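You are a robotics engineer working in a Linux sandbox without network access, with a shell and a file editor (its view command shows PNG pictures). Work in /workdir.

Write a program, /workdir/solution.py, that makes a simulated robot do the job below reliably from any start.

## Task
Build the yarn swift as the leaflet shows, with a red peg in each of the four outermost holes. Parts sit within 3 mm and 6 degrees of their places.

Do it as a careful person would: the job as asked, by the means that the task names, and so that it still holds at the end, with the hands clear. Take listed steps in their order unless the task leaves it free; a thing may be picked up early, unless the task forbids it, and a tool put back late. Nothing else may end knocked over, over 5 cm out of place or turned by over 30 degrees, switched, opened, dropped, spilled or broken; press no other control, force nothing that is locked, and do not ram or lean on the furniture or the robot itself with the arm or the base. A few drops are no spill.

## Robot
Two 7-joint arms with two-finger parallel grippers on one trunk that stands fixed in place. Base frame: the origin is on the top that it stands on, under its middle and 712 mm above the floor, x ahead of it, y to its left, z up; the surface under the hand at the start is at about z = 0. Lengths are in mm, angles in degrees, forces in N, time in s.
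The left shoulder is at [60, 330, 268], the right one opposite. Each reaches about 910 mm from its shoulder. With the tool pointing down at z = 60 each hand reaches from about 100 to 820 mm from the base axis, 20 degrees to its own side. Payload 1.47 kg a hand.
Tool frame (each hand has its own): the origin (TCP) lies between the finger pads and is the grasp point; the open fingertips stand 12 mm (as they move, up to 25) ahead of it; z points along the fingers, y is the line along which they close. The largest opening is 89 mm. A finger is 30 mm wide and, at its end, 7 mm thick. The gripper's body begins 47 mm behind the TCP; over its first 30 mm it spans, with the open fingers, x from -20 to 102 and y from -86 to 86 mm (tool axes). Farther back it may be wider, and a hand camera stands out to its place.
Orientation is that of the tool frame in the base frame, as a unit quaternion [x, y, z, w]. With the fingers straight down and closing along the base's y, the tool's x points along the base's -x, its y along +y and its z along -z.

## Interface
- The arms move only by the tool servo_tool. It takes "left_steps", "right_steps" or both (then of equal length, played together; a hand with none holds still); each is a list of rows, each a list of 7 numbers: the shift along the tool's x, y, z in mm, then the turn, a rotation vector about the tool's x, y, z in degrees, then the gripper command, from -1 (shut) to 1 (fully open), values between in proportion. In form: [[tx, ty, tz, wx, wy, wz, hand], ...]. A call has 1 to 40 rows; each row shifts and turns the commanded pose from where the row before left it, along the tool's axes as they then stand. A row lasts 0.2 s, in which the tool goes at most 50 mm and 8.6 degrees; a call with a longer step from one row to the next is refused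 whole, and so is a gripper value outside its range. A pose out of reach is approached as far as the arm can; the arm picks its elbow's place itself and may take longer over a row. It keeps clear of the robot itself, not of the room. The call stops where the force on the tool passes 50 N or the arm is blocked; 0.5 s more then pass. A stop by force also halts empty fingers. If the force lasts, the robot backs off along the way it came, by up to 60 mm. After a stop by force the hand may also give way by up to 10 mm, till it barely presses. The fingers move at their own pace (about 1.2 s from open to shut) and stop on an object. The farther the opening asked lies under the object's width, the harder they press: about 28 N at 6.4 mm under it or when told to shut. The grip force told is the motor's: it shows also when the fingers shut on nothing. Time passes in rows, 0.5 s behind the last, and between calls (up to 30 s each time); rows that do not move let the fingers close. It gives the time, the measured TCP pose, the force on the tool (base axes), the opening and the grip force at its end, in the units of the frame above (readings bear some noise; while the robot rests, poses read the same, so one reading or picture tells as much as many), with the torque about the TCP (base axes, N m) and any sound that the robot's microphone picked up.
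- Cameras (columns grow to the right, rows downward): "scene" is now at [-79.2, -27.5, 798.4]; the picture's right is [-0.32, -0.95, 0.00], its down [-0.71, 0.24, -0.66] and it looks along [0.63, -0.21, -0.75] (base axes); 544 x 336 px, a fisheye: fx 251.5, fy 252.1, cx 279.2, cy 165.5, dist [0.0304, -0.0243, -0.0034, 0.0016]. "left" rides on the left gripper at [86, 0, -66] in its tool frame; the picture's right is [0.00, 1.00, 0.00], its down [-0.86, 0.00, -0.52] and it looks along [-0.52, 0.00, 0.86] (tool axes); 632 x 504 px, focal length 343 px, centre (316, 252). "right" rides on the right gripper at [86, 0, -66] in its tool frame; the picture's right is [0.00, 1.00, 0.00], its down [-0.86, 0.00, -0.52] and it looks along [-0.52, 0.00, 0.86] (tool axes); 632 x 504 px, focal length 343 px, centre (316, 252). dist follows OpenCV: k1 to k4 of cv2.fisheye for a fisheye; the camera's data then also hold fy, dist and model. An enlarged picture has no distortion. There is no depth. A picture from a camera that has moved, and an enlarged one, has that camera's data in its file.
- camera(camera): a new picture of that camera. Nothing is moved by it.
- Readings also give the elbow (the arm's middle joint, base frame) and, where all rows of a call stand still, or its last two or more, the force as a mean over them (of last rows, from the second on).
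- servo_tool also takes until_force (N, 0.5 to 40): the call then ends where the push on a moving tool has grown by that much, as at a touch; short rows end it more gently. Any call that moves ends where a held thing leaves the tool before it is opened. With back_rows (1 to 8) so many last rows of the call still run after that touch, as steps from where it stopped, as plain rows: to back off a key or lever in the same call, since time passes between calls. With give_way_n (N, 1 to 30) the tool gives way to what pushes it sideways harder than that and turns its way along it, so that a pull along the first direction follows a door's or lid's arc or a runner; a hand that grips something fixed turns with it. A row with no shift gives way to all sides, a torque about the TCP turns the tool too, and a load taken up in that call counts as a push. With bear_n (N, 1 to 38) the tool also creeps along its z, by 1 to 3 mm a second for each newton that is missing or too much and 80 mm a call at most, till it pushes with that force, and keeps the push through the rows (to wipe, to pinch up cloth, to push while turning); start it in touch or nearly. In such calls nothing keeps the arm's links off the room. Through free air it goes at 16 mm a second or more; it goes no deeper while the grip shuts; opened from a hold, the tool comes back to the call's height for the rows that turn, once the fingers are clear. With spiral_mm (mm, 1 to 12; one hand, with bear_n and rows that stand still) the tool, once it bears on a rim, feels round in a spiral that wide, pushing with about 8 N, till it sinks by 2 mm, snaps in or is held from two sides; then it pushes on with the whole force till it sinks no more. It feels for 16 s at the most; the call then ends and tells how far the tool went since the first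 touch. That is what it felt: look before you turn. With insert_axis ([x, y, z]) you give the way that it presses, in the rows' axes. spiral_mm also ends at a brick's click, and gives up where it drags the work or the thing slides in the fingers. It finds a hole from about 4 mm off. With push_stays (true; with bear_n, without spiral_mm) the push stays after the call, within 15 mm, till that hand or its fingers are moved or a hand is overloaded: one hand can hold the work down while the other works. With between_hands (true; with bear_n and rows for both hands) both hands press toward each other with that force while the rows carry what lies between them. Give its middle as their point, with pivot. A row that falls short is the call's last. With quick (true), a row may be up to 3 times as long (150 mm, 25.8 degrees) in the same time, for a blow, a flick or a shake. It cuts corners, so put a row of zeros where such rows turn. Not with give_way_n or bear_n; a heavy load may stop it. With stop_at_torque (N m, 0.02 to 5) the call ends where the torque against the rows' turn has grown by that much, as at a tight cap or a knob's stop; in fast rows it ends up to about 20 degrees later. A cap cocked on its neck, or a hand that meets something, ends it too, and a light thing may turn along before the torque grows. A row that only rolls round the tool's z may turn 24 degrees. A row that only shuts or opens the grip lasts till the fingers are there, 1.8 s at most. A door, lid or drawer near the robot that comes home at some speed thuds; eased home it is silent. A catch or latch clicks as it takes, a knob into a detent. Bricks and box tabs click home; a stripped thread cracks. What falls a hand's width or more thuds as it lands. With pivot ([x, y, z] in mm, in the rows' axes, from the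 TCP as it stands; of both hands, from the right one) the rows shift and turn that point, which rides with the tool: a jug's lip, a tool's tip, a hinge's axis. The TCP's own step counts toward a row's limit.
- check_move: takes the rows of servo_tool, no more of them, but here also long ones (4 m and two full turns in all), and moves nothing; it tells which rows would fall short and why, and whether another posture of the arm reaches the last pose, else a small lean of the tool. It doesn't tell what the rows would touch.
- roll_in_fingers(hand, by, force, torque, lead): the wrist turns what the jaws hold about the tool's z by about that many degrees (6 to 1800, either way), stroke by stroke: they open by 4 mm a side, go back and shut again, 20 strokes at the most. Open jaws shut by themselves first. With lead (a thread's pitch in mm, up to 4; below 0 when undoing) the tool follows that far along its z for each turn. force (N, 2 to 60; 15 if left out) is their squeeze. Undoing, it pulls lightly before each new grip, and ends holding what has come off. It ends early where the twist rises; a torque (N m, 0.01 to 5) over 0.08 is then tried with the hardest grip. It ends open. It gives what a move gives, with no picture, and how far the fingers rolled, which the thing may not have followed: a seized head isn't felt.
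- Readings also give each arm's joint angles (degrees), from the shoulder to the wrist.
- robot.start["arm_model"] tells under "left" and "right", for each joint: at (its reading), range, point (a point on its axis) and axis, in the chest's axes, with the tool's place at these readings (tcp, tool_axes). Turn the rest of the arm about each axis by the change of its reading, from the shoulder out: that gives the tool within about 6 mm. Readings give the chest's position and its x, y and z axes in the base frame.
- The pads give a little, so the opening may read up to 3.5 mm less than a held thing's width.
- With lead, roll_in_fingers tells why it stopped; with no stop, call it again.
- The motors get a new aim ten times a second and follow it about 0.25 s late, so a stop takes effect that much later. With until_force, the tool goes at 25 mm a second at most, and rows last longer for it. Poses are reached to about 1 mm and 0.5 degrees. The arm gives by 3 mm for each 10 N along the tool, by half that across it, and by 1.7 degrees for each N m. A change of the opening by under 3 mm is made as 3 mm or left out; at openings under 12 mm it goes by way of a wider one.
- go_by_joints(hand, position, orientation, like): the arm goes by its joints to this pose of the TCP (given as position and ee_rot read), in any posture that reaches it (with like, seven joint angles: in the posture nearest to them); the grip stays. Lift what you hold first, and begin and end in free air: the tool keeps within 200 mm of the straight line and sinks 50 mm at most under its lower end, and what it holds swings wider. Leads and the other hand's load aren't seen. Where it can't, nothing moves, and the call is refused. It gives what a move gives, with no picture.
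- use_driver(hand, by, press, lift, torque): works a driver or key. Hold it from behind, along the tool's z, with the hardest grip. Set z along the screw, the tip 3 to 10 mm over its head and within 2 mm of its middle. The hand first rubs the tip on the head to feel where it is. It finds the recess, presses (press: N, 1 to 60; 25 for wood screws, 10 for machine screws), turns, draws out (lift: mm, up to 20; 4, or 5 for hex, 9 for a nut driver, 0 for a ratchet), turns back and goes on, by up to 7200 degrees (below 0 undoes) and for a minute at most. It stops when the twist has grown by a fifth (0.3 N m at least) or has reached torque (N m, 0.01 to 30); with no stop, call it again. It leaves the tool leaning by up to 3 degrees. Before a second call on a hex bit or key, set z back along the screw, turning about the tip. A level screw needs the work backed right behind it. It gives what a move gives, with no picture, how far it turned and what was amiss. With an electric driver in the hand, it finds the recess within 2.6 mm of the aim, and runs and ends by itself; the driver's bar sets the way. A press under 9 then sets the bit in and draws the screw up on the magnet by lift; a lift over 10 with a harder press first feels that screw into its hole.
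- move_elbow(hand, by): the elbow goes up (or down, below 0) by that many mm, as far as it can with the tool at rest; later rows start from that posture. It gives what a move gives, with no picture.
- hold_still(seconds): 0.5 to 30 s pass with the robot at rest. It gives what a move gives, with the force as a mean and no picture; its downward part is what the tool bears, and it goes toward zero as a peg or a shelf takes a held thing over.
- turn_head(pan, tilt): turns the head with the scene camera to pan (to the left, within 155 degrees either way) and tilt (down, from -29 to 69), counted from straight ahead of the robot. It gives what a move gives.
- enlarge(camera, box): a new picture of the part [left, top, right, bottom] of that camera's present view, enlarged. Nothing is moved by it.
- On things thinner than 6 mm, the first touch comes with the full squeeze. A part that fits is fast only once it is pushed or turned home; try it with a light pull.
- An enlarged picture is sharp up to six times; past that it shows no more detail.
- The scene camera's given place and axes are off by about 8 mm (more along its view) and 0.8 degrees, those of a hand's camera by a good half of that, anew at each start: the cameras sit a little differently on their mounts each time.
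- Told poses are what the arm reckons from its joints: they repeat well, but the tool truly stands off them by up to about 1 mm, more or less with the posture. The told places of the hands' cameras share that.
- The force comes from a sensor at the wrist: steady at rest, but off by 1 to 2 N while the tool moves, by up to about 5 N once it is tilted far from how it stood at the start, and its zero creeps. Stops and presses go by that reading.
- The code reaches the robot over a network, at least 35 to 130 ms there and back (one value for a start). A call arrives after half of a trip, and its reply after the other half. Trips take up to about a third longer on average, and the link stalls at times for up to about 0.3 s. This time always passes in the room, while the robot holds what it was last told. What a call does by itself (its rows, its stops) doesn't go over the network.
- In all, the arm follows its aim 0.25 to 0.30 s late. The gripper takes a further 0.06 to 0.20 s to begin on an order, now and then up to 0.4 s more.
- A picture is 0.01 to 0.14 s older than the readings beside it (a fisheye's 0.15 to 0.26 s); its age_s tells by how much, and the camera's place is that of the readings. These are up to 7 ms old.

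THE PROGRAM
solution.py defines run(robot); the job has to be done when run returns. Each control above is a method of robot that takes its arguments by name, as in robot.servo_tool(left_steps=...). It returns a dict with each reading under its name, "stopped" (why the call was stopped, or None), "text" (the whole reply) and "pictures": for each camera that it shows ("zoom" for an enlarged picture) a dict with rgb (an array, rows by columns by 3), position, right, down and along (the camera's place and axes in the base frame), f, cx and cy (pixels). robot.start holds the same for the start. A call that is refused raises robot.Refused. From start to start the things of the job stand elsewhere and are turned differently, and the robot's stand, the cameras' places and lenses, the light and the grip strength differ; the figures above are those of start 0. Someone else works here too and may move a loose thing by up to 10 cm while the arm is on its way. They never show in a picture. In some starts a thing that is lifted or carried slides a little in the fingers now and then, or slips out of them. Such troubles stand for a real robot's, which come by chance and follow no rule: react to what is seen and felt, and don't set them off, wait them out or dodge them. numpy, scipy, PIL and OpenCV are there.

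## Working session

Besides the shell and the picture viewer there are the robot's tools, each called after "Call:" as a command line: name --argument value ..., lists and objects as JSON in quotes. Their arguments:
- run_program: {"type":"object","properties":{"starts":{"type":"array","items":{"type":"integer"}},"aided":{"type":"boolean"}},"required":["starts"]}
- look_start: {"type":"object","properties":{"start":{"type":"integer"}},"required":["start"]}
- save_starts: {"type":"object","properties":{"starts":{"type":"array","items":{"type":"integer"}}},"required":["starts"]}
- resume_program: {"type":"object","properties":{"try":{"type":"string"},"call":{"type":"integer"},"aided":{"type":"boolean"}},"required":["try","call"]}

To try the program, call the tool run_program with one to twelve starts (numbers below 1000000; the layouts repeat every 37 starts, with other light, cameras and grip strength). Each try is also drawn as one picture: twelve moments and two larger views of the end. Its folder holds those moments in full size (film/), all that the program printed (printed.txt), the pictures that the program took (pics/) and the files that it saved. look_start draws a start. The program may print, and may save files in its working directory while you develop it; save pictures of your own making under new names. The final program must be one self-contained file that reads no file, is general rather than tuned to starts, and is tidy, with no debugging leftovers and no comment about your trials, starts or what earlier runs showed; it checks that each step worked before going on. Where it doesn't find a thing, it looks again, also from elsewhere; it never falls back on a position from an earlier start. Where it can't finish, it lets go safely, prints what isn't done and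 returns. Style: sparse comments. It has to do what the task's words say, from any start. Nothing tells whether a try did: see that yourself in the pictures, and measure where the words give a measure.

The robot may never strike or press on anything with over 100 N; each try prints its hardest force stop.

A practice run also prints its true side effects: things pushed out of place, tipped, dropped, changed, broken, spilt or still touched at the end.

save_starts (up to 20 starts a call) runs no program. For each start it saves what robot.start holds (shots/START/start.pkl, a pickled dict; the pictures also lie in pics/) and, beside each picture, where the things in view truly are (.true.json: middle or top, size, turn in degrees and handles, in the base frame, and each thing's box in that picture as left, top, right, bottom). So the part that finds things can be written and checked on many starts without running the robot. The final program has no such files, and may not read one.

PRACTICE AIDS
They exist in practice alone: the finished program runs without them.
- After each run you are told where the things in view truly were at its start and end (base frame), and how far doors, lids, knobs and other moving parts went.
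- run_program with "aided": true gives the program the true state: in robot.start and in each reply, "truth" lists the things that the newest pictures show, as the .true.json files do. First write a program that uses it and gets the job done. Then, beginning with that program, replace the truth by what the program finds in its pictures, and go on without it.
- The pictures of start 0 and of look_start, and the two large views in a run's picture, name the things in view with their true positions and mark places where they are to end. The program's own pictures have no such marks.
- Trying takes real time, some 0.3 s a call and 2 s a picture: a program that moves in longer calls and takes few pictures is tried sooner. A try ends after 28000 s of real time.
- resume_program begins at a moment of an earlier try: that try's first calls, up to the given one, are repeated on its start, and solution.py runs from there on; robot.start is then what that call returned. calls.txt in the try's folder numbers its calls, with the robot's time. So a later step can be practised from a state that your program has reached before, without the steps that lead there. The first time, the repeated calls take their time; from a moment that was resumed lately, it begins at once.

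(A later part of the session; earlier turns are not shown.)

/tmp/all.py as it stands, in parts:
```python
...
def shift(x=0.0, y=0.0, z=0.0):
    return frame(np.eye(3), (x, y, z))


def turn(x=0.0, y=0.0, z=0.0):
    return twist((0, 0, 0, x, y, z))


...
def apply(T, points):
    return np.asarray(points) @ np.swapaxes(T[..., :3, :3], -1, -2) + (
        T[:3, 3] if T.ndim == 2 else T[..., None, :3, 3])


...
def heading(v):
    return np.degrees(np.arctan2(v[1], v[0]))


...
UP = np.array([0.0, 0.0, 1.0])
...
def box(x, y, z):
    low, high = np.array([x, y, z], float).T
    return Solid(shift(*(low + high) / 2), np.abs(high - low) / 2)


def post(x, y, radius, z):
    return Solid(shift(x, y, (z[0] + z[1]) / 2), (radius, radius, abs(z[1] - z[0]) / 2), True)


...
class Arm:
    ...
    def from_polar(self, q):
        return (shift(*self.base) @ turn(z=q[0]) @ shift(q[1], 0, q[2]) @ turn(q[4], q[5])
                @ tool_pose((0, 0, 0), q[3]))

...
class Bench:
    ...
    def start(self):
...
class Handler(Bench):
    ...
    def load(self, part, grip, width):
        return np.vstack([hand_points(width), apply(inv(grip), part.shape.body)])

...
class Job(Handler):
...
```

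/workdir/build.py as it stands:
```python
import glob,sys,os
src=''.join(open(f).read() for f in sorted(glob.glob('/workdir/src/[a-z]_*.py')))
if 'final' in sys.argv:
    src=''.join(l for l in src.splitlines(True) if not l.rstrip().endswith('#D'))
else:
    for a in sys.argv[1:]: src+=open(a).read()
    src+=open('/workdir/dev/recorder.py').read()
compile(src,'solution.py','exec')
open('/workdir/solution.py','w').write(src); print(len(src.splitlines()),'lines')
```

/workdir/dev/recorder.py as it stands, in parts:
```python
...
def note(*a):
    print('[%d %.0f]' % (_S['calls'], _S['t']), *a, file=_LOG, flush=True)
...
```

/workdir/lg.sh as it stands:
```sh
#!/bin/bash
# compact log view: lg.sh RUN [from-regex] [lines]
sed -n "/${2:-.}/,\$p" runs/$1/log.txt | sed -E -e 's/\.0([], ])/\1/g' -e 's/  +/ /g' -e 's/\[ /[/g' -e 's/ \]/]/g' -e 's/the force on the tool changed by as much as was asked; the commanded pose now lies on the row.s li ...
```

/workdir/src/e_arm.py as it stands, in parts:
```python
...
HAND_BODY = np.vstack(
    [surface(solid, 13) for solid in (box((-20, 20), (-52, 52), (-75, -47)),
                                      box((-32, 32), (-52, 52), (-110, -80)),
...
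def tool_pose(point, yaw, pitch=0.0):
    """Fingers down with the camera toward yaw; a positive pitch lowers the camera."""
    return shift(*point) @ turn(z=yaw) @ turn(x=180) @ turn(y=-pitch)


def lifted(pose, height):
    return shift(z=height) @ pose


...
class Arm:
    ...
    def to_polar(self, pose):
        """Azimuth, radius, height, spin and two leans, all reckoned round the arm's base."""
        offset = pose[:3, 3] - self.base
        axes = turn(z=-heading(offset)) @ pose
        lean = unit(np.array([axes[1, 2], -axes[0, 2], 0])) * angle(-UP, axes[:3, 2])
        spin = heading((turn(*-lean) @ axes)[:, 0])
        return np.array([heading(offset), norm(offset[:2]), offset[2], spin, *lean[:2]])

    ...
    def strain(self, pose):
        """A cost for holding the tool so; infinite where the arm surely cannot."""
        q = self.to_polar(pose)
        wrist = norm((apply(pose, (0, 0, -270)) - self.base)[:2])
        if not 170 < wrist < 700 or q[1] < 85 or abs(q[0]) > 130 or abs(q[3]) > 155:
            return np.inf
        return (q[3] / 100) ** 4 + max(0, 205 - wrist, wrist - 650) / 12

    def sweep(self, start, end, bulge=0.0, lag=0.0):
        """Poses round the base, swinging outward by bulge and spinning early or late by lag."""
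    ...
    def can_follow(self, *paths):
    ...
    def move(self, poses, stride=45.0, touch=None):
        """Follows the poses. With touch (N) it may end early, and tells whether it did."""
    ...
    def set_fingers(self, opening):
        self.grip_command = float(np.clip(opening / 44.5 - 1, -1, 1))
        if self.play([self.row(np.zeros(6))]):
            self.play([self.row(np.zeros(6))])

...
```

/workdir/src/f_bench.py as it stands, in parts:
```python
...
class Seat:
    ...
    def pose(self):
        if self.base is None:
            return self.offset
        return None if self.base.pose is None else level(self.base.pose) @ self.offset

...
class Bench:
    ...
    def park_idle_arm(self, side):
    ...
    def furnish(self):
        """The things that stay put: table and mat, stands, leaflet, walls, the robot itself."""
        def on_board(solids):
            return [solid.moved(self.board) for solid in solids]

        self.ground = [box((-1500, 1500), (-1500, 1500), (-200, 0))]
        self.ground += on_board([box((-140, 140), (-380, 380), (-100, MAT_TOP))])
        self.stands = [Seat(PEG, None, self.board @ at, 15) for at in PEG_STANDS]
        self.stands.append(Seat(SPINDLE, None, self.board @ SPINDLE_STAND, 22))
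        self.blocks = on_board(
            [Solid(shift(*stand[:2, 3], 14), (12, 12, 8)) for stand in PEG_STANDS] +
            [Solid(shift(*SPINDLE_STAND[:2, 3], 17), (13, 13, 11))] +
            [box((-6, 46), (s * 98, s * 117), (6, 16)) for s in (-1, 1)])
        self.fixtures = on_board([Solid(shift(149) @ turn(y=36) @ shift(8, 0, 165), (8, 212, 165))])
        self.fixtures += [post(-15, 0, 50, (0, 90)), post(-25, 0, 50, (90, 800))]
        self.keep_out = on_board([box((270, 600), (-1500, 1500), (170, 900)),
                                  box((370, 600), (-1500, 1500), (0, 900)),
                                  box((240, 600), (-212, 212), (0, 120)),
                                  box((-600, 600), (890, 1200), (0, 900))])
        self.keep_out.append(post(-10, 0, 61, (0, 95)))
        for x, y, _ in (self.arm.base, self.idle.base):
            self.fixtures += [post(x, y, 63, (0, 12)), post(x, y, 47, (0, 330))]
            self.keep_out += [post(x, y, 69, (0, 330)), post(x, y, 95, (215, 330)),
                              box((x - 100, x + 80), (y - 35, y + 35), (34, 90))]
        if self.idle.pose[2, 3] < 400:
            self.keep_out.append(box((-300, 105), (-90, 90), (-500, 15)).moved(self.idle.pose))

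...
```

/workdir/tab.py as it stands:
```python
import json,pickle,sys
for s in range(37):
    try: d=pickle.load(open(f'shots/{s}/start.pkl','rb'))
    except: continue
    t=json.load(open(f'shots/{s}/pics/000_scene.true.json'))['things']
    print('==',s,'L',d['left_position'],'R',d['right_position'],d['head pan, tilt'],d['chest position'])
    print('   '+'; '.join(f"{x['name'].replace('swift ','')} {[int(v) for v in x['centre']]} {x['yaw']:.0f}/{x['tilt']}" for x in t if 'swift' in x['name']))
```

```bash
cd /workdir && ls runs/013_start4 runs/013_start4/film | head -40; python tab.py | head -45 | cut -c1-200
```

```text
runs/013_start4:
calls.txt
film
film.png
log.txt
pics
printed.txt
solution.py
views.pkl

runs/013_start4/film:
00_0s.png
01_19s.png
02_46s.png
03_70s.png
04_99s.png
05_121s.png
06_161s.png
07_193s.png
08_243s.png
09_287s.png
10_358s.png
11_421s.png
== 0 L [462.4, -21.0, 292.4] R [68.3, -730.6, 250.6] [-18.8, 48.5] [-0.1, 0.0, 268.1]
   cross foot [365, -140, 18] -90/0; collar [223, -325, 17] -18/0; plain arm [150, -205, 15] -90/0; teal arm [150, -595, 15] -90/0; peg [255, -630, 53] -90/0; peg [255, -715, 53] -90/0; peg [345, -630
== 1 L [462.0, -25.0, 278.4] R [68.7, -730.9, 354.0] [-24.5, 49.0] [-0.1, -0.0, 267.9]
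   cross foot [364, 90, 18] -114/0; spindle [255, 50, 50] -90/0; collar [204, -283, 17] -179/0; plain arm [152, -70, 15] -105/0; teal arm [128, -592, 15] -74/0; peg [255, -480, 53] -90/0; peg [255, -5
== 2 L [388.3, -49.0, 308.0] R [68.2, -730.4, 308.9] [-45.4, 43.4] [0.1, 0.1, 268.0]
   cross foot [328, -50, 18] 87/0; spindle [255, -50, 50] -90/0; collar [357, -307, 17] 37/0; plain arm [150, -155, 15] -90/0; teal arm [171, -499, 15] 177/0; peg [255, -580, 53] -90/0; peg [255, -665
== 3 L [390.3, -36.6, 314.1] R [68.5, -730.1, 289.3] [-42.4, 53.4] [0.3, -0.0, 268.0]
   cross foot [409, -17, 18] 111/6; spindle [255, -50, 50] -90/0; collar [325, -165, 17] -20/0; plain arm [150, -155, 15] -90/0; teal arm [130, -595, 15] 111/0; peg [255, -580, 53] -90/0; peg [255, -6
== 4 L [456.8, -74.0, 267.2] R [68.1, -730.4, 358.6] [-27.8, 58.0] [-0.1, 0.1, 268.0]
   cross foot [365, -90, 18] -90/0; collar [303, 4, 17] 150/0; plain arm [150, -155, 15] -90/0; teal arm [150, -545, 15] -90/0; peg [255, -580, 53] -90/0; peg [255, -665, 53] -90/0; peg [345, -580, 53
== 5 L [461.7, -13.8, 281.9] R [67.8, -730.5, 278.3] [-49.5, 63.3] [0.0, -0.1, 267.9]
   cross foot [351, -316, 18] -87/0; spindle [255, -50, 50] -90/0; collar [336, -27, 17] 8/0; plain arm [129, -62, 15] 83/0; teal arm [149, -589, 15] 73/0; peg [255, -580, 53] -90/0; peg [255, -665, 5
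== 6 L [462.2, -18.8, 338.1] R [68.6, -730.2, 309.0] [-16.5, 68.8] [0.1, -0.2, 268.0]
   cross foot [365, -90, 18] -90/0; collar [261, -5, 17] 110/0; plain arm [161, -194, 15] 87/0; teal arm [162, -587, 15] 75/0; peg [255, -580, 53] -90/0; peg [255, -665, 53] -90/0; peg [345, -580, 53]
== 7 L [462.5, -21.1, 320.7] R [68.4, -730.6, 345.3] [-41.8, 68.8] [-0.1, 0.1, 268.1]
   cross foot [397, -55, 17] 5/3; spindle [255, -50, 50] -90/0; collar [351, -416, 17] -152/0; plain arm [154, -99, 15] 98/0; teal arm [126, -648, 15] -107/0; peg [255, -580, 53] -90/0; peg [255, -665
== 8 L [386.9, -61.4, 302.6] R [68.3, -730.6, 266.2] [-42.2, 68.8] [-0.0, -0.0, 268.1]
   cross foot [362, -12, 18] 96/0; spindle [255, 0, 50] -90/0; collar [208, -365, 17] -13/0; plain arm [150, -105, 15] -90/0; teal arm [131, -577, 15] -116/0; peg [255, -530, 53] -90/0; peg [255, -615
== 9 L [461.4, -33.0, 346.7] R [68.3, -730.4, 342.7] [-43.3, 68.8] [-0.1, -0.0, 268.0]
   cross foot [377, -281, 18] -91/0; spindle [255, -50, 50] -90/0; collar [244, -180, 17] -84/0; plain arm [150, -155, 15] -90/0; teal arm [138, -644, 15] 73/0; peg [255, -580, 53] -90/0; peg [255, -6
== 10 L [69.0, 730.4, 299.9] R [460.8, 42.0, 260.2] [54.1, 68.8] [0.0, -0.0, 268.0]
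   cross foot [401, 547, 17] 0/3; spindle [255, 550, 50] -90/0; collar [267, 606, 17] 162/0; plain arm [115, 453, 15] 7/2; teal arm [219, -122, 15] -1/0; peg [255, 20, 53] -90/0; peg [255, -65, 53] -9
== 11 L [502.7, -13.8, 274.0] R [68.2, -730.5, 356.2] [-47.0, 60.7] [0.1, 0.1, 268.1]
   cross foot [387, 44, 18] -166/0; spindle [255, 50, 50] -90/0; collar [341, -76, 17] -164/0; plain arm [150, -55, 15] -90/0; teal arm [127, -571, 15] -71/0; peg [255, -480, 53] -90/0; peg [255, -565
== 12 L [461.9, -27.0, 352.8] R [338.9, -526.5, 352.9] [-33.9, 68.8] [0.0, -0.1, 268.0]
   cross foot [365, 110, 18] -90/0; spindle [255, 150, 50] -90/0; collar [205, 167, 17] 67/0; plain arm [150, 45, 15] -90/0; teal arm [209, -173, 15] -91/0; peg [255, -380, 53] -90/0; peg [255, -465, 
== 13 L [462.4, -3.2, 327.3] R [67.9, -730.4, 251.1] [-30.5, 65.5] [-0.0, 0.1, 268.0]
   cross foot [320, -83, 18] 93/0; spindle [255, -50, 50] -90/0; collar [386, -19, 17] -132/0; plain arm [150, -155, 15] -90/0; teal arm [150, -545, 15] -90/0; peg [255, -580, 53] -90/0; peg [255, -66
== 14 L [462.3, -22.4, 329.8] R [68.1, -730.7, 293.3] [-44.3, 68.8] [-0.1, -0.1, 267.9]
   cross foot [340, 3, 18] -101/0; spindle [255, 50, 50] -90/0; collar [117, -246, 15] -169/14; plain arm [148, 30, 15] -104/0; teal arm [173, -544, 15] 92/0; peg [255, -480, 53] -90/0; peg [255, -565
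== 15 L [457.2, -69.3, 228.2] R [68.5, -730.5, 310.6] [-24.2, 65.1] [0.1, 0.1, 268.0]
   cross foot [352, 47, 18] 76/0; spindle [255, 50, 50] -90/0; collar [367, -150, 17] -52/0; plain arm [152, -13, 15] -102/0; teal arm [150, -445, 15] -90/0; peg [255, -480, 53] -90/0; peg [255, -565,
== 16 L [389.7, -35.6, 301.6] R [68.1, -730.0, 281.9] [-50.6, 53.0] [0.0, -0.0, 268.1]
   cross foot [363, -15, 18] -91/0; spindle [255, -50, 50] -90/0; collar [305, -134, 17] 75/0; plain arm [163, -112, 15] -89/0; teal arm [114, -642, 14] 99/6; peg [255, -580, 53] -90/0; peg [255, -665
== 17 L [388.3, -51.0, 279.6] R [383.8, -401.0, 337.7] [-8.3, 68.8] [0.2, 0.1, 268.1]
   cross foot [365, 10, 18] -90/0; collar [300, 22, 17] 100/0; plain arm [130, -16, 15] 103/0; teal arm [150, -445, 15] -90/0; peg [255, -480, 53] -90/0; peg [255, -565, 53] -90/0; peg [345, -480, 53]
== 18 L [459.1, -59.2, 228.3] R [68.7, -730.6, 315.0] [-29.0, 68.8] [-0.0, -0.2, 267.9]
   cross foot [384, -6, 18] -176/0; spindle [255, 0, 50] -90/0; collar [293, -135, 17] -178/0; plain arm [166, -62, 15] 88/0; teal arm [204, -573, 15] 90/0; peg [255, -530, 53] -90/0; peg [255, -615, 
== 19 L [462.4, -26.3, 260.5] R [68.3, -730.4, 310.0] [-31.1, 44.1] [0.2, -0.1, 267.9]
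   cross foot [308, 40, 17] -18/6; spindle [255, -50, 50] -90/0; collar [218, -171, 17] -52/0; plain arm [150, -155, 15] -90/0; teal arm [159, -614, 15] -103/0; peg [255, -580, 53] -90/0; peg [255, -6
== 20 L [461.2, -37.9, 228.6] R [68.3, -730.5, 319.4] [-40.8, 58.6] [-0.1, -0.0, 268.0]
   cross foot [347, -87, 18] 91/0; spindle [255, 0, 50] -90/0; collar [349, -284, 17] 47/0; plain arm [150, -105, 15] -90/0; teal arm [171, -554, 15] -77/0; peg [255, -530, 53] -90/0; peg [255, -615, 
== 21 L [389.8, -36.7, 279.6] R [68.3, -730.3, 317.2] [-37.8, 68.8] [0.0, -0.1, 268.0]
   cross foot [418, 156, 17] -156/3; spindle [255, 150, 50] -90/0; collar [269, 87, 17] -105/0; plain arm [158, -55, 15] -100/0; teal arm [163, -511, 15] 91/0; peg [255, -380, 53] -90/0; peg [255, -46
== 22 L [455.2, -83.7, 254.6] R [67.9, -730.5, 316.0] [-30.6, 61.8] [0.1, 0.0, 267.8]
```

View /workdir/start0/pics/000_scene.png

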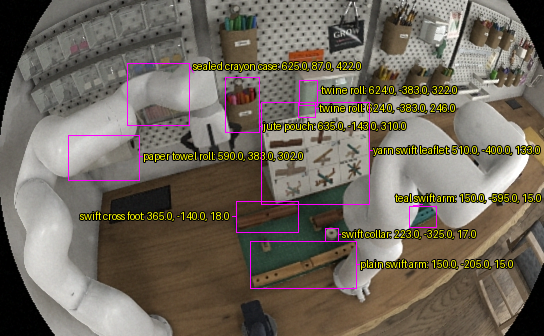

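View /workdir/runs/013_start4/film.png

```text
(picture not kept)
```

```bash
cd /workdir && for s in 0 6 12 13; do echo "== $s"; grep -nE "left the tool|thud" runs/016_start$s/log.txt | cut -c1-250; done; for s in 0 6 13; do echo "== 013 $s"; grep -nE "left the tool|thud" runs/013_start$s/log.txt | cut -c1-250; done
```

```text
== 0
48:[38 79]    .servo_tool stopped in row 5 (right hand): the held thing left the tool; the commanded pose is now the measured one   [365.8, -97.0, 62.5] [-0.2, 0.0, 0.1] 26.4
49:[38 79] TROUBLE stopped in row 5 (right hand): the held thing left the tool; the commanded pose is now the measured one
307:[313 442]    .servo_tool None thud  [168.2, -514.7, 159.8] [0.3, -0.1, 0.1] 21.2
== 6
80:[94 147]    .servo_tool stopped in row 11 (right hand): the held thing left the tool; the commanded pose is now the measured one   [314.3, -198.4, 131.9] [0.1, 0.0, 0.5] 0.0
81:[94 147] TROUBLE stopped in row 11 (right hand): the held thing left the tool; the commanded pose is now the measured one
337:[360 494]    .servo_tool None thud  [166.9, -464.4, 158.7] [-0.6, 0.4, -0.8] 21.2
== 12
== 13
86:[87 141]    .servo_tool stopped in row 9 (right hand): the held thing left the tool; the commanded pose is now the measured one   [251.4, -272.2, 85.8] [0.1, 0.2, 0.2] 12.8
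87:[87 141] TROUBLE stopped in row 9 (right hand): the held thing left the tool; the commanded pose is now the measured one
== 013 0
== 013 6
49:[73 114]    .servo_tool stopped in row 9 (right hand): the held thing left the tool; the commanded pose is now the measured one   [310.3, -170.3, 132.7] [-0.4, 0.2, 0.9] 0.0
50:[73 114] TROUBLE stopped in row 9 (right hand): the held thing left the tool; the commanded pose is now the measured one
== 013 13
```

```bash
cd /workdir && W=170 ./lg.sh 016_start0 "\[2[89][0-9] " 48; echo; W=170 ./lg.sh 016_start12 "===== spindle" 16
```

```text
[280 403] locate peg [108 109] 0.91 [0.01 -0.01 0.08 -0.05 -0.11 -0.] TRUE [401 -517 118] yaw -75 tilt 0 err [-0.4 0.3 -0.1]
[280 403] swift bottom foot 0.88 [-0.15 -0.04 -0.04 0. 0. 0.02] TRUE [285 -400 18] yaw -90 tilt 0 err [-1. -0.1 -0.9]
[280 403] swift plain arm 0.91 [0.11 -0.03 0.17 -0.08 -0.04 0.] TRUE [285 -400 61] yaw -45 tilt 0 err [-1.2 -0.2 -0.6]
[280 403] align [-0.18 -0.29 0.52] 0.2
[283 407] locate peg [110 111] 0.92 [-0.03 0.02 -0.12 -0.07 -0.12 -0.] TRUE [401 -516 101] yaw -75 tilt 0 err [0. -0.5 -0.7]
[283 407] swift bottom foot 0.89 [0.19 -0.02 -0.16 -0. -0. -0.02] TRUE [285 -400 18] yaw -90 tilt 0 err [-0.8 -0.1 -1.1]
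[283 407] swift plain arm 0.85 [0.05 0.2 0.03 -0.02 0.01 0.02] TRUE [285 -400 61] yaw -45 tilt 0 err [-1. -0.1 -0.7]
[283 407] lowered False [0.4 0.1 -0.52] [0.27 0.05 -0.01 0.02 -0.2 0.16]
[283 407] straighten [-0.53 -0.59 0.]
[287 410] swift bottom foot 0.88 [-0.19 0.34 -0.39 0. 0. -0.06] TRUE [285 -400 18] yaw -90 tilt 0 err [-1. 0.2 -1.4]
[287 410] swift plain arm 0.91 [-0.03 -0.29 0.21 -0.04 0.04 0.1] TRUE [285 -400 61] yaw -45 tilt 0 err [-1.2 -0. -0.9]
[287 410] locate peg [112 113] 0.92 [0.59 -0.05 0.74 0.12 0.3 -0.] TRUE [401 -516 101] yaw -75 tilt 0 err [0.2 -0.6 -0.2]
[288 412] ===== peg
[289 412] plan peg 0.5 0 24 [0. 0. 45.] [-63.18 431.46 85.55 3.16 0.06 -0.] [-60.06 215.42 133.25 0.08 -0. -0.] z 131
[293 417] locate peg [114] 0.91 [-0.11 -0.13 -0.01 0.23 -0.09 0.] TRUE [255 -715 53] yaw -90 tilt 0 err [-0.5 -0.1 -0.5]
[295 420] locate peg [114 115] 0.94 [0.02 0.03 0.41 0.12 0.15 0.] TRUE [255 -715 53] yaw -90 tilt 0 err [-0.5 -0.1 -0.1]
[297 424] shut 21.2 22 [-0.34 -0.36 0.25 -0.12 -0.03 -0.08]
[299 426] locate peg [116] 0.93 [0.19 0.07 -0.26 0.03 -0.25 -0.] TRUE [255 -715 98] yaw -90 tilt 1 err [-0.7 -0. -0.2]
[303 430] locate peg [117 118] 0.91 [0.03 0.02 0.04 -0.01 -0.01 -0.] TRUE [167 -517 140] yaw -90 tilt 0 err [0.4 0.6 0.2]
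[303 430] swift bottom foot 0.87 [0.74 0.58 0.67 -0. -0. 0.42] TRUE [285 -400 18] yaw -90 tilt 0 err [-0.3 0.8 -0.8]
[303 430] swift plain arm 0.93 [0.22 -0.37 -0.02 0.52 -0.78 -0.82] TRUE [285 -400 61] yaw -45 tilt 0 err [-0.3 0.2 -0.2]
[303 430] align [0.23 0.65 -21.33] 0.5
[306 434] locate peg [119 120] 0.93 [0.05 -0.14 0.11 0.03 0.05 0.] TRUE [168 -517 119] yaw -90 tilt 1 err [-0.1 0.7 0.2]
[306 434] swift bottom foot 0.88 [0.03 -0.11 0.15 -0. -0. -0.01] TRUE [285 -400 18] yaw -90 tilt 0 err [-0.3 0.7 -0.6]
[306 434] swift plain arm 0.89 [0.01 0.12 -0.13 -0.02 0.06 0.] TRUE [285 -400 61] yaw -45 tilt 0 err [-0.2 0.2 -0.2]
[306 434] align [-0.57 0.83 -0.31] 0.4
[309 436] locate peg [121 122] 0.92 [-0.05 0.03 -0.01 0.02 0.05 -0.] TRUE [168 -515 119] yaw -90 tilt 0 err [-0.3 -0. -0.1]
[309 436] swift bottom foot 0.86 [0.05 0.14 0.11 0. -0. 0.04] TRUE [285 -400 18] yaw -90 tilt 0 err [-0.2 0.8 -0.5]
[309 436] swift plain arm 0.90 [-0.02 -0.02 -0.04 0.02 0.02 -0.02] TRUE [285 -400 61] yaw -45 tilt 0 err [-0.2 0.3 -0.2]
[309 436] align [0.1 -0.67 0.06] 0.2
[312 439] locate peg [123 124] 0.95 [0.02 -0.09 -0.01 -0.17 -0.04 0.] TRUE [167 -516 102] yaw -90 tilt 0 err [0.2 0.2 0.]
[312 439] swift bottom foot 0.86 [-0.11 0.01 -0.12 -0. 0. 0.] TRUE [285 -400 18] yaw -90 tilt 0 err [-0.3 0.9 -0.6]
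[312 439] swift plain arm 0.76 [-0.99 0.03 0.05 2.43 -2.48 0.43] TRUE [285 -400 61] yaw -45 tilt 0 err [-1.3 0.4 -0.2]
[312 439] lowered False [-0.4 -0.7 0.54] [-0.22 0.6 1.08 0.08 0.18 -0.51]
[313 442] .servo_tool None thud [168.2 -514.7 159.8] [0.3 -0.1 0.1] 21.2
[315 442] locate peg [125 126] 0.95 [0.8 -2.07 0.13 -3.32 -1.28 -0.] TRUE [169 -517 127] yaw -91 tilt 4 err [-0. 0.3 -0.4]
[315 442] swift bottom foot 0.89 [-0.05 0.1 -0.34 -0. 0. -0.03] TRUE [285 -400 18] yaw -90 tilt 0 err [-0.4 1. -1.]
[315 442] swift plain arm 0.87 [0.31 1.28 -0.03 -3.06 1.96 3.32] TRUE [284 -399 61] yaw -40 tilt 0 err [-0. 0.7 -0.6]
[315 442] align [4.73 -2.2 -8.08] 5.2
[318 445] locate peg [127 128] 0.95 [0.05 -0. -0.03 -0.06 -0.16 0.] TRUE [175 -522 119] yaw -87 tilt 0 err [-0.5 0.2 -0.8]
[318 445] swift bottom foot 0.87 [-0.3 -0.19 0.01 0. 0. -0.01] TRUE [285 -400 18] yaw -90 tilt 0 err [-0.7 0.8 -1.]
[318 445] swift plain arm 0.84 [-0.12 0.09 -0.13 0.01 0.23 0.02] TRUE [284 -399 61] yaw -40 tilt 0 err [-0.4 0.6 -0.7]
[318 445] align [-0.3 0.3 0.18] 0.4
[321 448] locate peg [129 130] 0.99 [0.09 -0.11 0.09 -0.01 -0.02 0.] TRUE [175 -522 102] yaw -87 tilt 0 err [-0.1 0.3 -0.4]
[321 448] swift bottom foot 0.91 [0.46 0.19 -0. -0. 0. 0.05] TRUE [285 -400 18] yaw -90 tilt 0 err [-0.2 1. -1.]
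[321 448] swift plain arm 0.89 [0.22 0.43 -0.13 0.16 0.38 -0.21] TRUE [284 -399 61] yaw -41 tilt 0 err [0.2 1.3 -0.8]
[321 448] lowered False [0.3 0.2 0.62] [0.22 -0.97 1.33 -0.25 -0.09 0.31]
[321 448] straighten [-6.31 5.52 -0.]

[105 150] ===== spindle
[106 150] plan spindle 0 0 24 [0. 0. 50.] [67.88 517.54 82.61 7.02 0.54 0.67] [38.55 287.01 85.98 6.23 0. 0.] z 133
[110 156] locate spindle [39] 0.92 [0.58 -0.24 -0.22 -0.35 -0.49 0.01] TRUE [255 150 50] yaw -90 tilt 0 err [-0. -1.1 -0.6]
[112 159] locate spindle [39 40] 0.90 [-0.23 -0.48 -0.19 -0.35 0.08 0.] TRUE [255 150 50] yaw -90 tilt 0 err [-0.2 -1.6 -0.8]
[114 163] shut 12.1 12 [0.05 0.05 0.3 -0.17 -0.18 -0.02]
[116 165] locate spindle [41] 0.78 [0.09 0.54 -0.55 1.19 -0.22 0.01] TRUE [256 150 100] yaw -90 tilt 0 err [-0.7 -1.4 -0.8]
[120 170] locate spindle [42 43] 0.87 [0.11 0.06 0.08 -0.07 -0.02 0.] TRUE [286 -150 98] yaw -120 tilt 0 err [-1.3 -1.1 -1.1]
[120 170] swift bottom foot 0.96 [-0.34 -0.38 -0.16 -0. -0. 0.05] TRUE [285 -151 18] yaw -90 tilt 0 err [-0.9 -0.6 -1.2]
[120 170] align [-0.23 -0.47 -21.11] 0.5
[123 173] locate spindle [44 45] 0.86 [-0.06 -0.01 -0.07 0.08 -0.07 0.] TRUE [286 -151 76] yaw -120 tilt 0 err [-1.1 -0.7 -0.8]
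[123 173] swift bottom foot 0.95 [0.15 0.02 -0.16 0. 0. -0.01] TRUE [285 -151 18] yaw -90 tilt 0 err [-0.7 -0.6 -1.3]
[123 173] align [-0.8 0.09 0.49] 0.4
[126 175] locate spindle [46 47] 0.88 [-0.05 -0.03 -0.06 0.04 -0.05 0.] TRUE [285 -150 77] yaw -120 tilt 0 err [-0.3 -1.3 -1.2]
[126 175] swift bottom foot 0.95 [0.18 0.16 -0. -0. -0. -0.] TRUE [285 -151 18] yaw -90 tilt 0 err [-0.5 -0.4 -1.3]
[126 175] align [-0.52 -0.25 -0.15] 0.4
[127 179] .servo_tool r14 TOUCH [284.7 -151.8 86.8] [-0.1 0.3 0.5] 12.1
```

```bash
cd /workdir && cp -r src src_bak1 && python - <<'EOF'
import re
def sub(f,a,b,n=1):
    s=open(f).read(); assert s.count(a)>=1,(f,a); open(f,'w').write(s.replace(a,b) if n==0 else s.replace(a,b,n))
sub('src/e_arm.py','box((-20, 20), (-52, 52), (-75, -47))','box((-22, 38), (-52, 52), (-75, -47))')
sub('src/e_arm.py','''        return (q[3] / 100) ** 4 + max(0, 205 - wrist, wrist - 650) / 12
''','''        cramped = max(0, np.interp(q[2], (40, 130), (200, 170)) - wrist)
        return (q[3] / 100) ** 4 + max(0, 205 - wrist, wrist - 650) / 12 + cramped / 2
''')
sub('src/f_bench.py','''[post(x, y, 69, (0, 330)), post(x, y, 95, (215, 330)),
''','''[post(x, y, 69, (0, 330)),
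''')
EOF
cat > dev/x_over.py <<'EOF'

def run(robot):
    job = Job(robot)
    readings = dict(robot.start)
    L, R = [Arm(robot, n, readings) for n in ("left", "right")]
    job.arm, job.idle = R, L
    job.board = shift(265, -350)
    job.park_idle_arm(1)
    note('joints', readings['left_joint angles'], readings['left_elbow'])
    R.move([lifted(R.pose, 330 - R.pose[2, 3])])
    def H(y, roll, z=180): return shift(300, y, z) @ turn(x=90) @ turn(z=90 + roll)
    note(H(0,0), L.to_polar(H(160, 0)), L.to_polar(L.pose))
    path = L.sweep(L.pose, H(160, 0))
    note('can', L.can_follow(path))
    L.move(path[::2])
    note('joints', readings['left_joint angles'], readings['left_elbow'])
    for roll in (90, 0, -90):
        L.move([H(160, roll)])
        note('joints', roll, readings['left_joint angles'], readings['left_elbow'])
    note(L.pose)
    # right hand vertical, offset along x
    s = -np.sign(L.pose[0, 0])
    L.set_fingers(36); R.set_fingers(12)
    for yaw in (0, 180):
      for off in (70, 60, 53, 47, 40):
        goal = tool_pose((300 + s * off, 60, 200), yaw)
        p = R.sweep(R.pose, goal)
        if not R.can_follow(p): note('right cannot', yaw, off); continue
        R.move(p[::2])
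        note('yaw', yaw, 'off', off, L.can_follow([H(y, -90) for y in (120, 100, 90, 80, 70, 60, 50)]))
    R.move([lifted(R.pose, 150)])
    L.move([H(60, -90), H(60, 0)])
    L.set_fingers(12); R.set_fingers(36)
    note('joints', readings['left_joint angles'], readings['left_elbow'])
    for yaw in (180, 135, 90, 45, 0, -45, -90):
        goal = tool_pose((300, 50, 350), yaw)
        p = R.sweep(R.pose, goal)
        if not R.can_follow(p): note('right cannot', yaw); continue
        R.move(p[::2])
        note('regrip yaw', yaw, R.can_follow([tool_pose((300, 50, z), yaw) for z in (300, 280, 260, 250, 240, 230, 220)]))
EOF
python build.py dev/x_over.py
```

```text
1700 lines
```

Call:
run_program --starts '[4]' --aided true

```text
start 4: the program ran to its end; ended at 14 s after 4 calls; force stops 0; side effects: none; picture: runs/018_start4/film.png
truly, at the start (base frame, mm): swift cross foot middle [365.0, -90.0, 18.0], turned -90.0 degrees; swift collar middle [303.0, 4.0, 17.0], turned 150.0 degrees; plain swift arm middle [150.0, -155.0, 15.0], turned -90.0 degrees; teal swift arm middle [150.0, -545.0, 15.0], turned -90.0 degrees; swift peg middle [255.0, -580.0, 53.0], turned -90.0 degrees; swift peg middle [255.0, -665.0, 53.0], turned -90.0 degrees; swift peg middle [345.0, -580.0, 53.0], turned -90.0 degrees; swift peg middle [345.0, -665.0, 53.0], turned -90.0 degrees; jute pouch middle [635.0, -93.0, 310.0], turned -90.0 degrees; twine roll middle [624.0, -333.0, 246.0], turned -90.0 degrees; sealed crayon case middle [625.0, 137.0, 422.0], turned -90.0 degrees; twine roll middle [624.0, -333.0, 322.0], turned -90.0 degrees; yarn swift leaflet middle [510.0, -350.0, 133.0], turned -90.0 degrees; big clear tub middle [624.0, -397.0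, 296.0], turned -90.0 degrees; twine roll middle [624.0, -397.0, 246.0], turned -90.0 degrees; twine roll middle [624.0, -397.0, 322.0], turned -90.0 degrees
truly, at the end (base frame, mm): swift cross foot middle [365.0, -90.0, 18.0], turned -90.0 degrees; swift collar middle [303.0, 4.0, 17.0], turned 150.0 degrees; plain swift arm middle [150.0, -155.0, 15.0], turned -90.0 degrees; teal swift arm middle [150.0, -545.0, 15.0], turned -90.0 degrees; swift peg middle [255.0, -580.0, 53.0], turned -90.0 degrees; swift peg middle [255.0, -665.0, 53.0], turned -90.0 degrees; swift peg middle [345.0, -580.0, 53.0], turned -90.0 degrees; swift peg middle [345.0, -665.0, 53.0], turned -90.0 degrees; paper towel roll middle [590.0, 433.0, 302.0], turned 90.0 degrees; sealed crayon case middle [625.0, 137.0, 422.0], turned -90.0 degrees; left socket flap middle [578.0, 400.0, 4.0], turned to -0.0 degrees (shut 0.0, open 95.0); felt pen middle [613.0, -64.0, 298.0], turned -100.0 degrees; felt pen middle [612.0, -80.0, 302.0], turned -99.0 degrees; felt pen middle [612.0, -95.0, 302.0], turned 50.0 degrees; jute pouch middle [635.0, -93.0, 310.0], turned -90.0 degrees
truly, parts that move: left socket flap turns from 0 (shut) to 95 (open) degrees: -0 at the start, -0 to -0 on the way, -0 at the end
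CRASH ion.py", line 772, in move
    raise Trouble(stopped)
<run_path>.Trouble: stopped in row 21 (left hand): the arm was blocked (forearm on something outside); the commanded pose is now the measured one
```

```bash
cd /workdir && cat runs/018_start4/log.txt | cut -c1-220
```

```text
[1 7] joints [-1.3, -38.9, 0.7, 133.6, 0.5, 85.4, -0.8] [-82.9, 325.8, 528.8]
[2 8] [[  0.  -1.   0. 300.]
 [  0.   0.  -1.   0.]
 [  1.   0.   0. 180.]
 [  0.   0.   0.   1.]] [-35.3 294.2 180.  -54.7 -73.4 -52. ] [  0.1 280.7 331.6  -0.3  -0.1   0. ]
[3 8] can True
[4 14]    .servo_tool stopped in row 21 (left hand): the arm was blocked (forearm on something outside); the commanded pose is now the measured one   [68.0, -730.4, 329.5] [0.2, -0.2, 0.3] 88.8
[4 14] CRASH Traceback (most recent call last):
  File "solution.py", line 1697, in run
    _run(_Robot(robot))
    ~~~~^^^^^^^^^^^^^^^
  File "solution.py", line 1617, in run
    L.move(path[::2])
    ~~~~~~^^^^^^^^^^^
  File "solution.py", line 772, in move
    raise Trouble(stopped)
<run_path>.Trouble: stopped in row 21 (left hand): the arm was blocked (forearm on something outside); the commanded pose is now the measured one

[4 14] real 6 cpu 0 pictures 0
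```

View /workdir/runs/018_start4/film.png

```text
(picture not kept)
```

```bash
cd /workdir && python - <<'EOF'
import pickle
s=pickle.load(open('shots/4/start.pkl','rb'))
for k,v in s['arm_model']['right'].items(): print(k,v)
EOF
cut -c1-300 runs/018_start4/calls.txt | tail -3
```

```text
at [-79.01, -15.05, -8.34, 110.95, -2.14, 83.96, 93.18]
range [[-175.0, 175.0], [-116.0, 118.0], [-175.0, 175.0], [-3.0, 181.0], [-175.0, 175.0], [-95.0, 178.0], [-175.0, 175.0]]
point [[60.0, -330.0, 0.0], [60.0, -330.0, 0.0], [45.5, -255.3, 283.0], [47.6, -306.0, 296.5], [63.9, -654.4, 337.4], [63.9, -654.4, 337.4], [68.1, -730.2, 240.4]]
axis [[0.0, 0.0, 1.0], [0.9817, 0.1906, 0.0], [-0.0495, 0.255, 0.9657], [0.998, 0.0511, 0.0377], [0.0548, -0.9929, -0.1053], [0.9985, 0.055, 0.0006], [0.0006, 0.0001, -1.0]]
slides [False, False, False, False, False, False, False]
tcp [68.2, -730.2, 90.6]
tool_axes [[-1.0, 0.0004, -0.0006], [0.0004, 1.0, 0.0001], [0.0006, 0.0001, -1.0]]
2 8.3 s servo_tool
3 8.4 s check_move
4 14.4 s servo_tool
```

```bash
cd /workdir && cat > dev/x_over.py <<'EOF'

def run(robot):
    job = Job(robot)
    readings = dict(robot.start)
    L, R = [Arm(robot, n, readings) for n in ("left", "right")]
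    job.arm, job.idle = R, L
    job.board = shift(265, -350)
    job.park_idle_arm(1)
    R.move([lifted(R.pose, 380 - R.pose[2, 3])])
    def H(r, roll): return L.from_polar((-62, r, 230, 0, 0, -90)) @ turn(z=roll)
    note(H(530,0))
    path = L.sweep(L.pose, H(480, 0))
    note('can', L.can_follow(path))
    L.move(path[::2])
    note('joints', readings['left_joint angles'], readings['left_elbow'])
    for roll in (90, 0, -90):
        L.move([H(480, roll)])
        note('joints', roll, readings['left_joint angles'], readings['left_elbow'])
    L.set_fingers(36); R.set_fingers(12)
    for yaw in (0, 180):
      for off in (70, 60, 53, 47, 40):
        goal = tool_pose(apply(H(530, -90), (off, 0, 15)) + 20 * UP, heading(H(530, -90)[:, 0]) + yaw)
        p = R.sweep(R.pose, lifted(goal, 120)) + [goal]
        if not R.can_follow(p): note('right cannot', yaw, off); continue
        R.move(p[::2] + [goal])
        note('yaw', yaw, 'off', off, R.to_polar(goal), L.can_follow([H(r, -90) for r in (490, 500, 510, 520, 530, 540)]))
        R.move([lifted(goal, 120)])
    L.move([H(530, -90), H(530, 0)])
    L.set_fingers(12); R.set_fingers(36)
    note('joints', readings['left_joint angles'], readings['left_elbow'])
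    at = apply(H(530, 0), (0, 0, 15))
    for yaw in (135, 90, 45, 0, -45, -62, -90):
        goal = tool_pose(at + 130 * UP, yaw)
        p = R.sweep(R.pose, goal)
        if not R.can_follow(p): note('right cannot', yaw); continue
        R.move(p[::2])
        note('regrip yaw', yaw, R.can_follow([tool_pose(at + z * UP, yaw) for z in (100, 80, 70, 60, 50, 40)]))
EOF
python build.py dev/x_over.py
```

```text
1697 lines
```

Call:
run_program --starts '[4]' --aided true

```text
start 4: the program ran to its end; ended at 105 s after 73 calls; force stops 0; side effects: none; picture: runs/019_start4/film.png
truly, at the start (base frame, mm): swift cross foot middle [365.0, -90.0, 18.0], turned -90.0 degrees; swift collar middle [303.0, 4.0, 17.0], turned 150.0 degrees; plain swift arm middle [150.0, -155.0, 15.0], turned -90.0 degrees; teal swift arm middle [150.0, -545.0, 15.0], turned -90.0 degrees; swift peg middle [255.0, -580.0, 53.0], turned -90.0 degrees; swift peg middle [255.0, -665.0, 53.0], turned -90.0 degrees; swift peg middle [345.0, -580.0, 53.0], turned -90.0 degrees; swift peg middle [345.0, -665.0, 53.0], turned -90.0 degrees; jute pouch middle [635.0, -93.0, 310.0], turned -90.0 degrees; twine roll middle [624.0, -333.0, 246.0], turned -90.0 degrees; sealed crayon case middle [625.0, 137.0, 422.0], turned -90.0 degrees; twine roll middle [624.0, -333.0, 322.0], turned -90.0 degrees; yarn swift leaflet middle [510.0, -350.0, 133.0], turned -90.0 degrees; big clear tub middle [624.0, -397.0, 296.0], turned -90.0 degrees; twine roll middle [624.0, -397.0, 246.0], turned -90.0 degrees; twine roll middle [624.0, -397.0, 322.0], turned -90.0 degrees
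truly, at the end (base frame, mm): swift cross foot middle [365.0, -90.0, 18.0], turned -90.0 degrees; swift spindle middle [255.0, -50.0, 50.0], turned -90.0 degrees; swift collar middle [303.0, 4.0, 17.0], turned 150.0 degrees; plain swift arm middle [150.0, -155.0, 15.0], turned -90.0 degrees; swift peg middle [345.0, -580.0, 53.0], turned -90.0 degrees; swift peg middle [345.0, -665.0, 53.0], turned -90.0 degrees; swift bottom foot middle [285.0, -350.0, 18.0], turned -90.0 degrees; felt pen middle [612.0, -124.0, 298.0], turned 56.0 degrees; felt pen middle [612.0, -95.0, 302.0], turned 50.0 degrees; felt pen middle [612.0, -80.0, 302.0], turned -99.0 degrees; felt pen middle [613.0, -64.0, 298.0], turned -100.0 degrees; swift project board middle [265.0, -350.0, 14.0], turned -90.0 degrees; yarn swift leaflet middle [510.0, -350.0, 133.0], turned -90.0 degrees; jute pouch middle [635.0, -93.0, 310.0], turned -90.0 degrees; big clear tub middle [624.0, -397.0, 296.0], turned -90.0 degrees; twine roll middle [624.0, -397.0, 246.0], turned -90.0 degrees
truly, parts that move: left socket flap turns from 0 (shut) to 95 (open) degrees: -0 at the start, -0 to -0 on the way, -0 at the end
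```

```bash
cd /workdir && cat runs/019_start4/log.txt | cut -c1-220
```

```text
[2 8] [[   0.    -0.9    0.5  308.7]
 [  -0.    -0.5   -0.9 -137.9]
 [   1.     0.    -0.   230. ]
 [   0.     0.     0.     1. ]]
[3 8] can True
[4 14] joints [68.5, 28.4, -6.5, 156.6, 1.0, -94.7, 3.2] [133.0, 159.9, 501.0]
[5 17] joints 90 [90.1, 31.3, -29.8, 156.8, 1.7, -93.9, -75.0] [85.9, 139.1, 495.1]
[6 20] joints 0 [101.1, 36.8, -41.3, 156.8, 3.8, -94.8, 23.6] [54.1, 120.0, 479.1]
[7 24] joints -90 [81.9, 29.8, -20.5, 156.7, 2.1, -94.5, 100.0] [104.9, 145.8, 498.0]
[12 35] yaw 0 off 70 [ 33.7 381.7 250.   -5.7  -0.    0. ] True
[16 39] yaw 0 off 60 [ 33.8 371.8 250.   -5.8  -0.    0. ] True
[20 43] yaw 0 off 53 [ 33.9 364.8 250.   -5.9  -0.    0. ] True
[24 47] yaw 0 off 47 [ 34.  358.8 250.   -6.   -0.    0. ] True
[28 51] yaw 0 off 40 [ 34.2 351.9 250.   -6.2  -0.    0. ] True
[32 60] yaw 180 off 70 [ 33.7 381.7 250.  174.3   0.   -0. ] True
[36 64] yaw 180 off 60 [ 33.8 371.8 250.  174.2   0.   -0. ] True
[40 68] yaw 180 off 53 [ 33.9 364.8 250.  174.1   0.   -0. ] True
[44 72] yaw 180 off 47 [ 34.  358.8 250.  174.    0.   -0. ] True
[48 76] yaw 180 off 40 [ 34.2 351.9 250.  173.8   0.   -0. ] True
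[52 84] joints [103.6, 41.2, -45.7, 147.7, 3.2, -87.4, 28.1] [45.1, 106.9, 464.1]
[55 88] regrip yaw 135 True
[58 91] regrip yaw 90 True
[61 94] regrip yaw 45 True
[64 97] regrip yaw 0 True
[67 100] regrip yaw -45 True
[70 102] regrip yaw -62 True
[73 104] regrip yaw -90 True
[73 104] real 52 cpu 0 pictures 0
```

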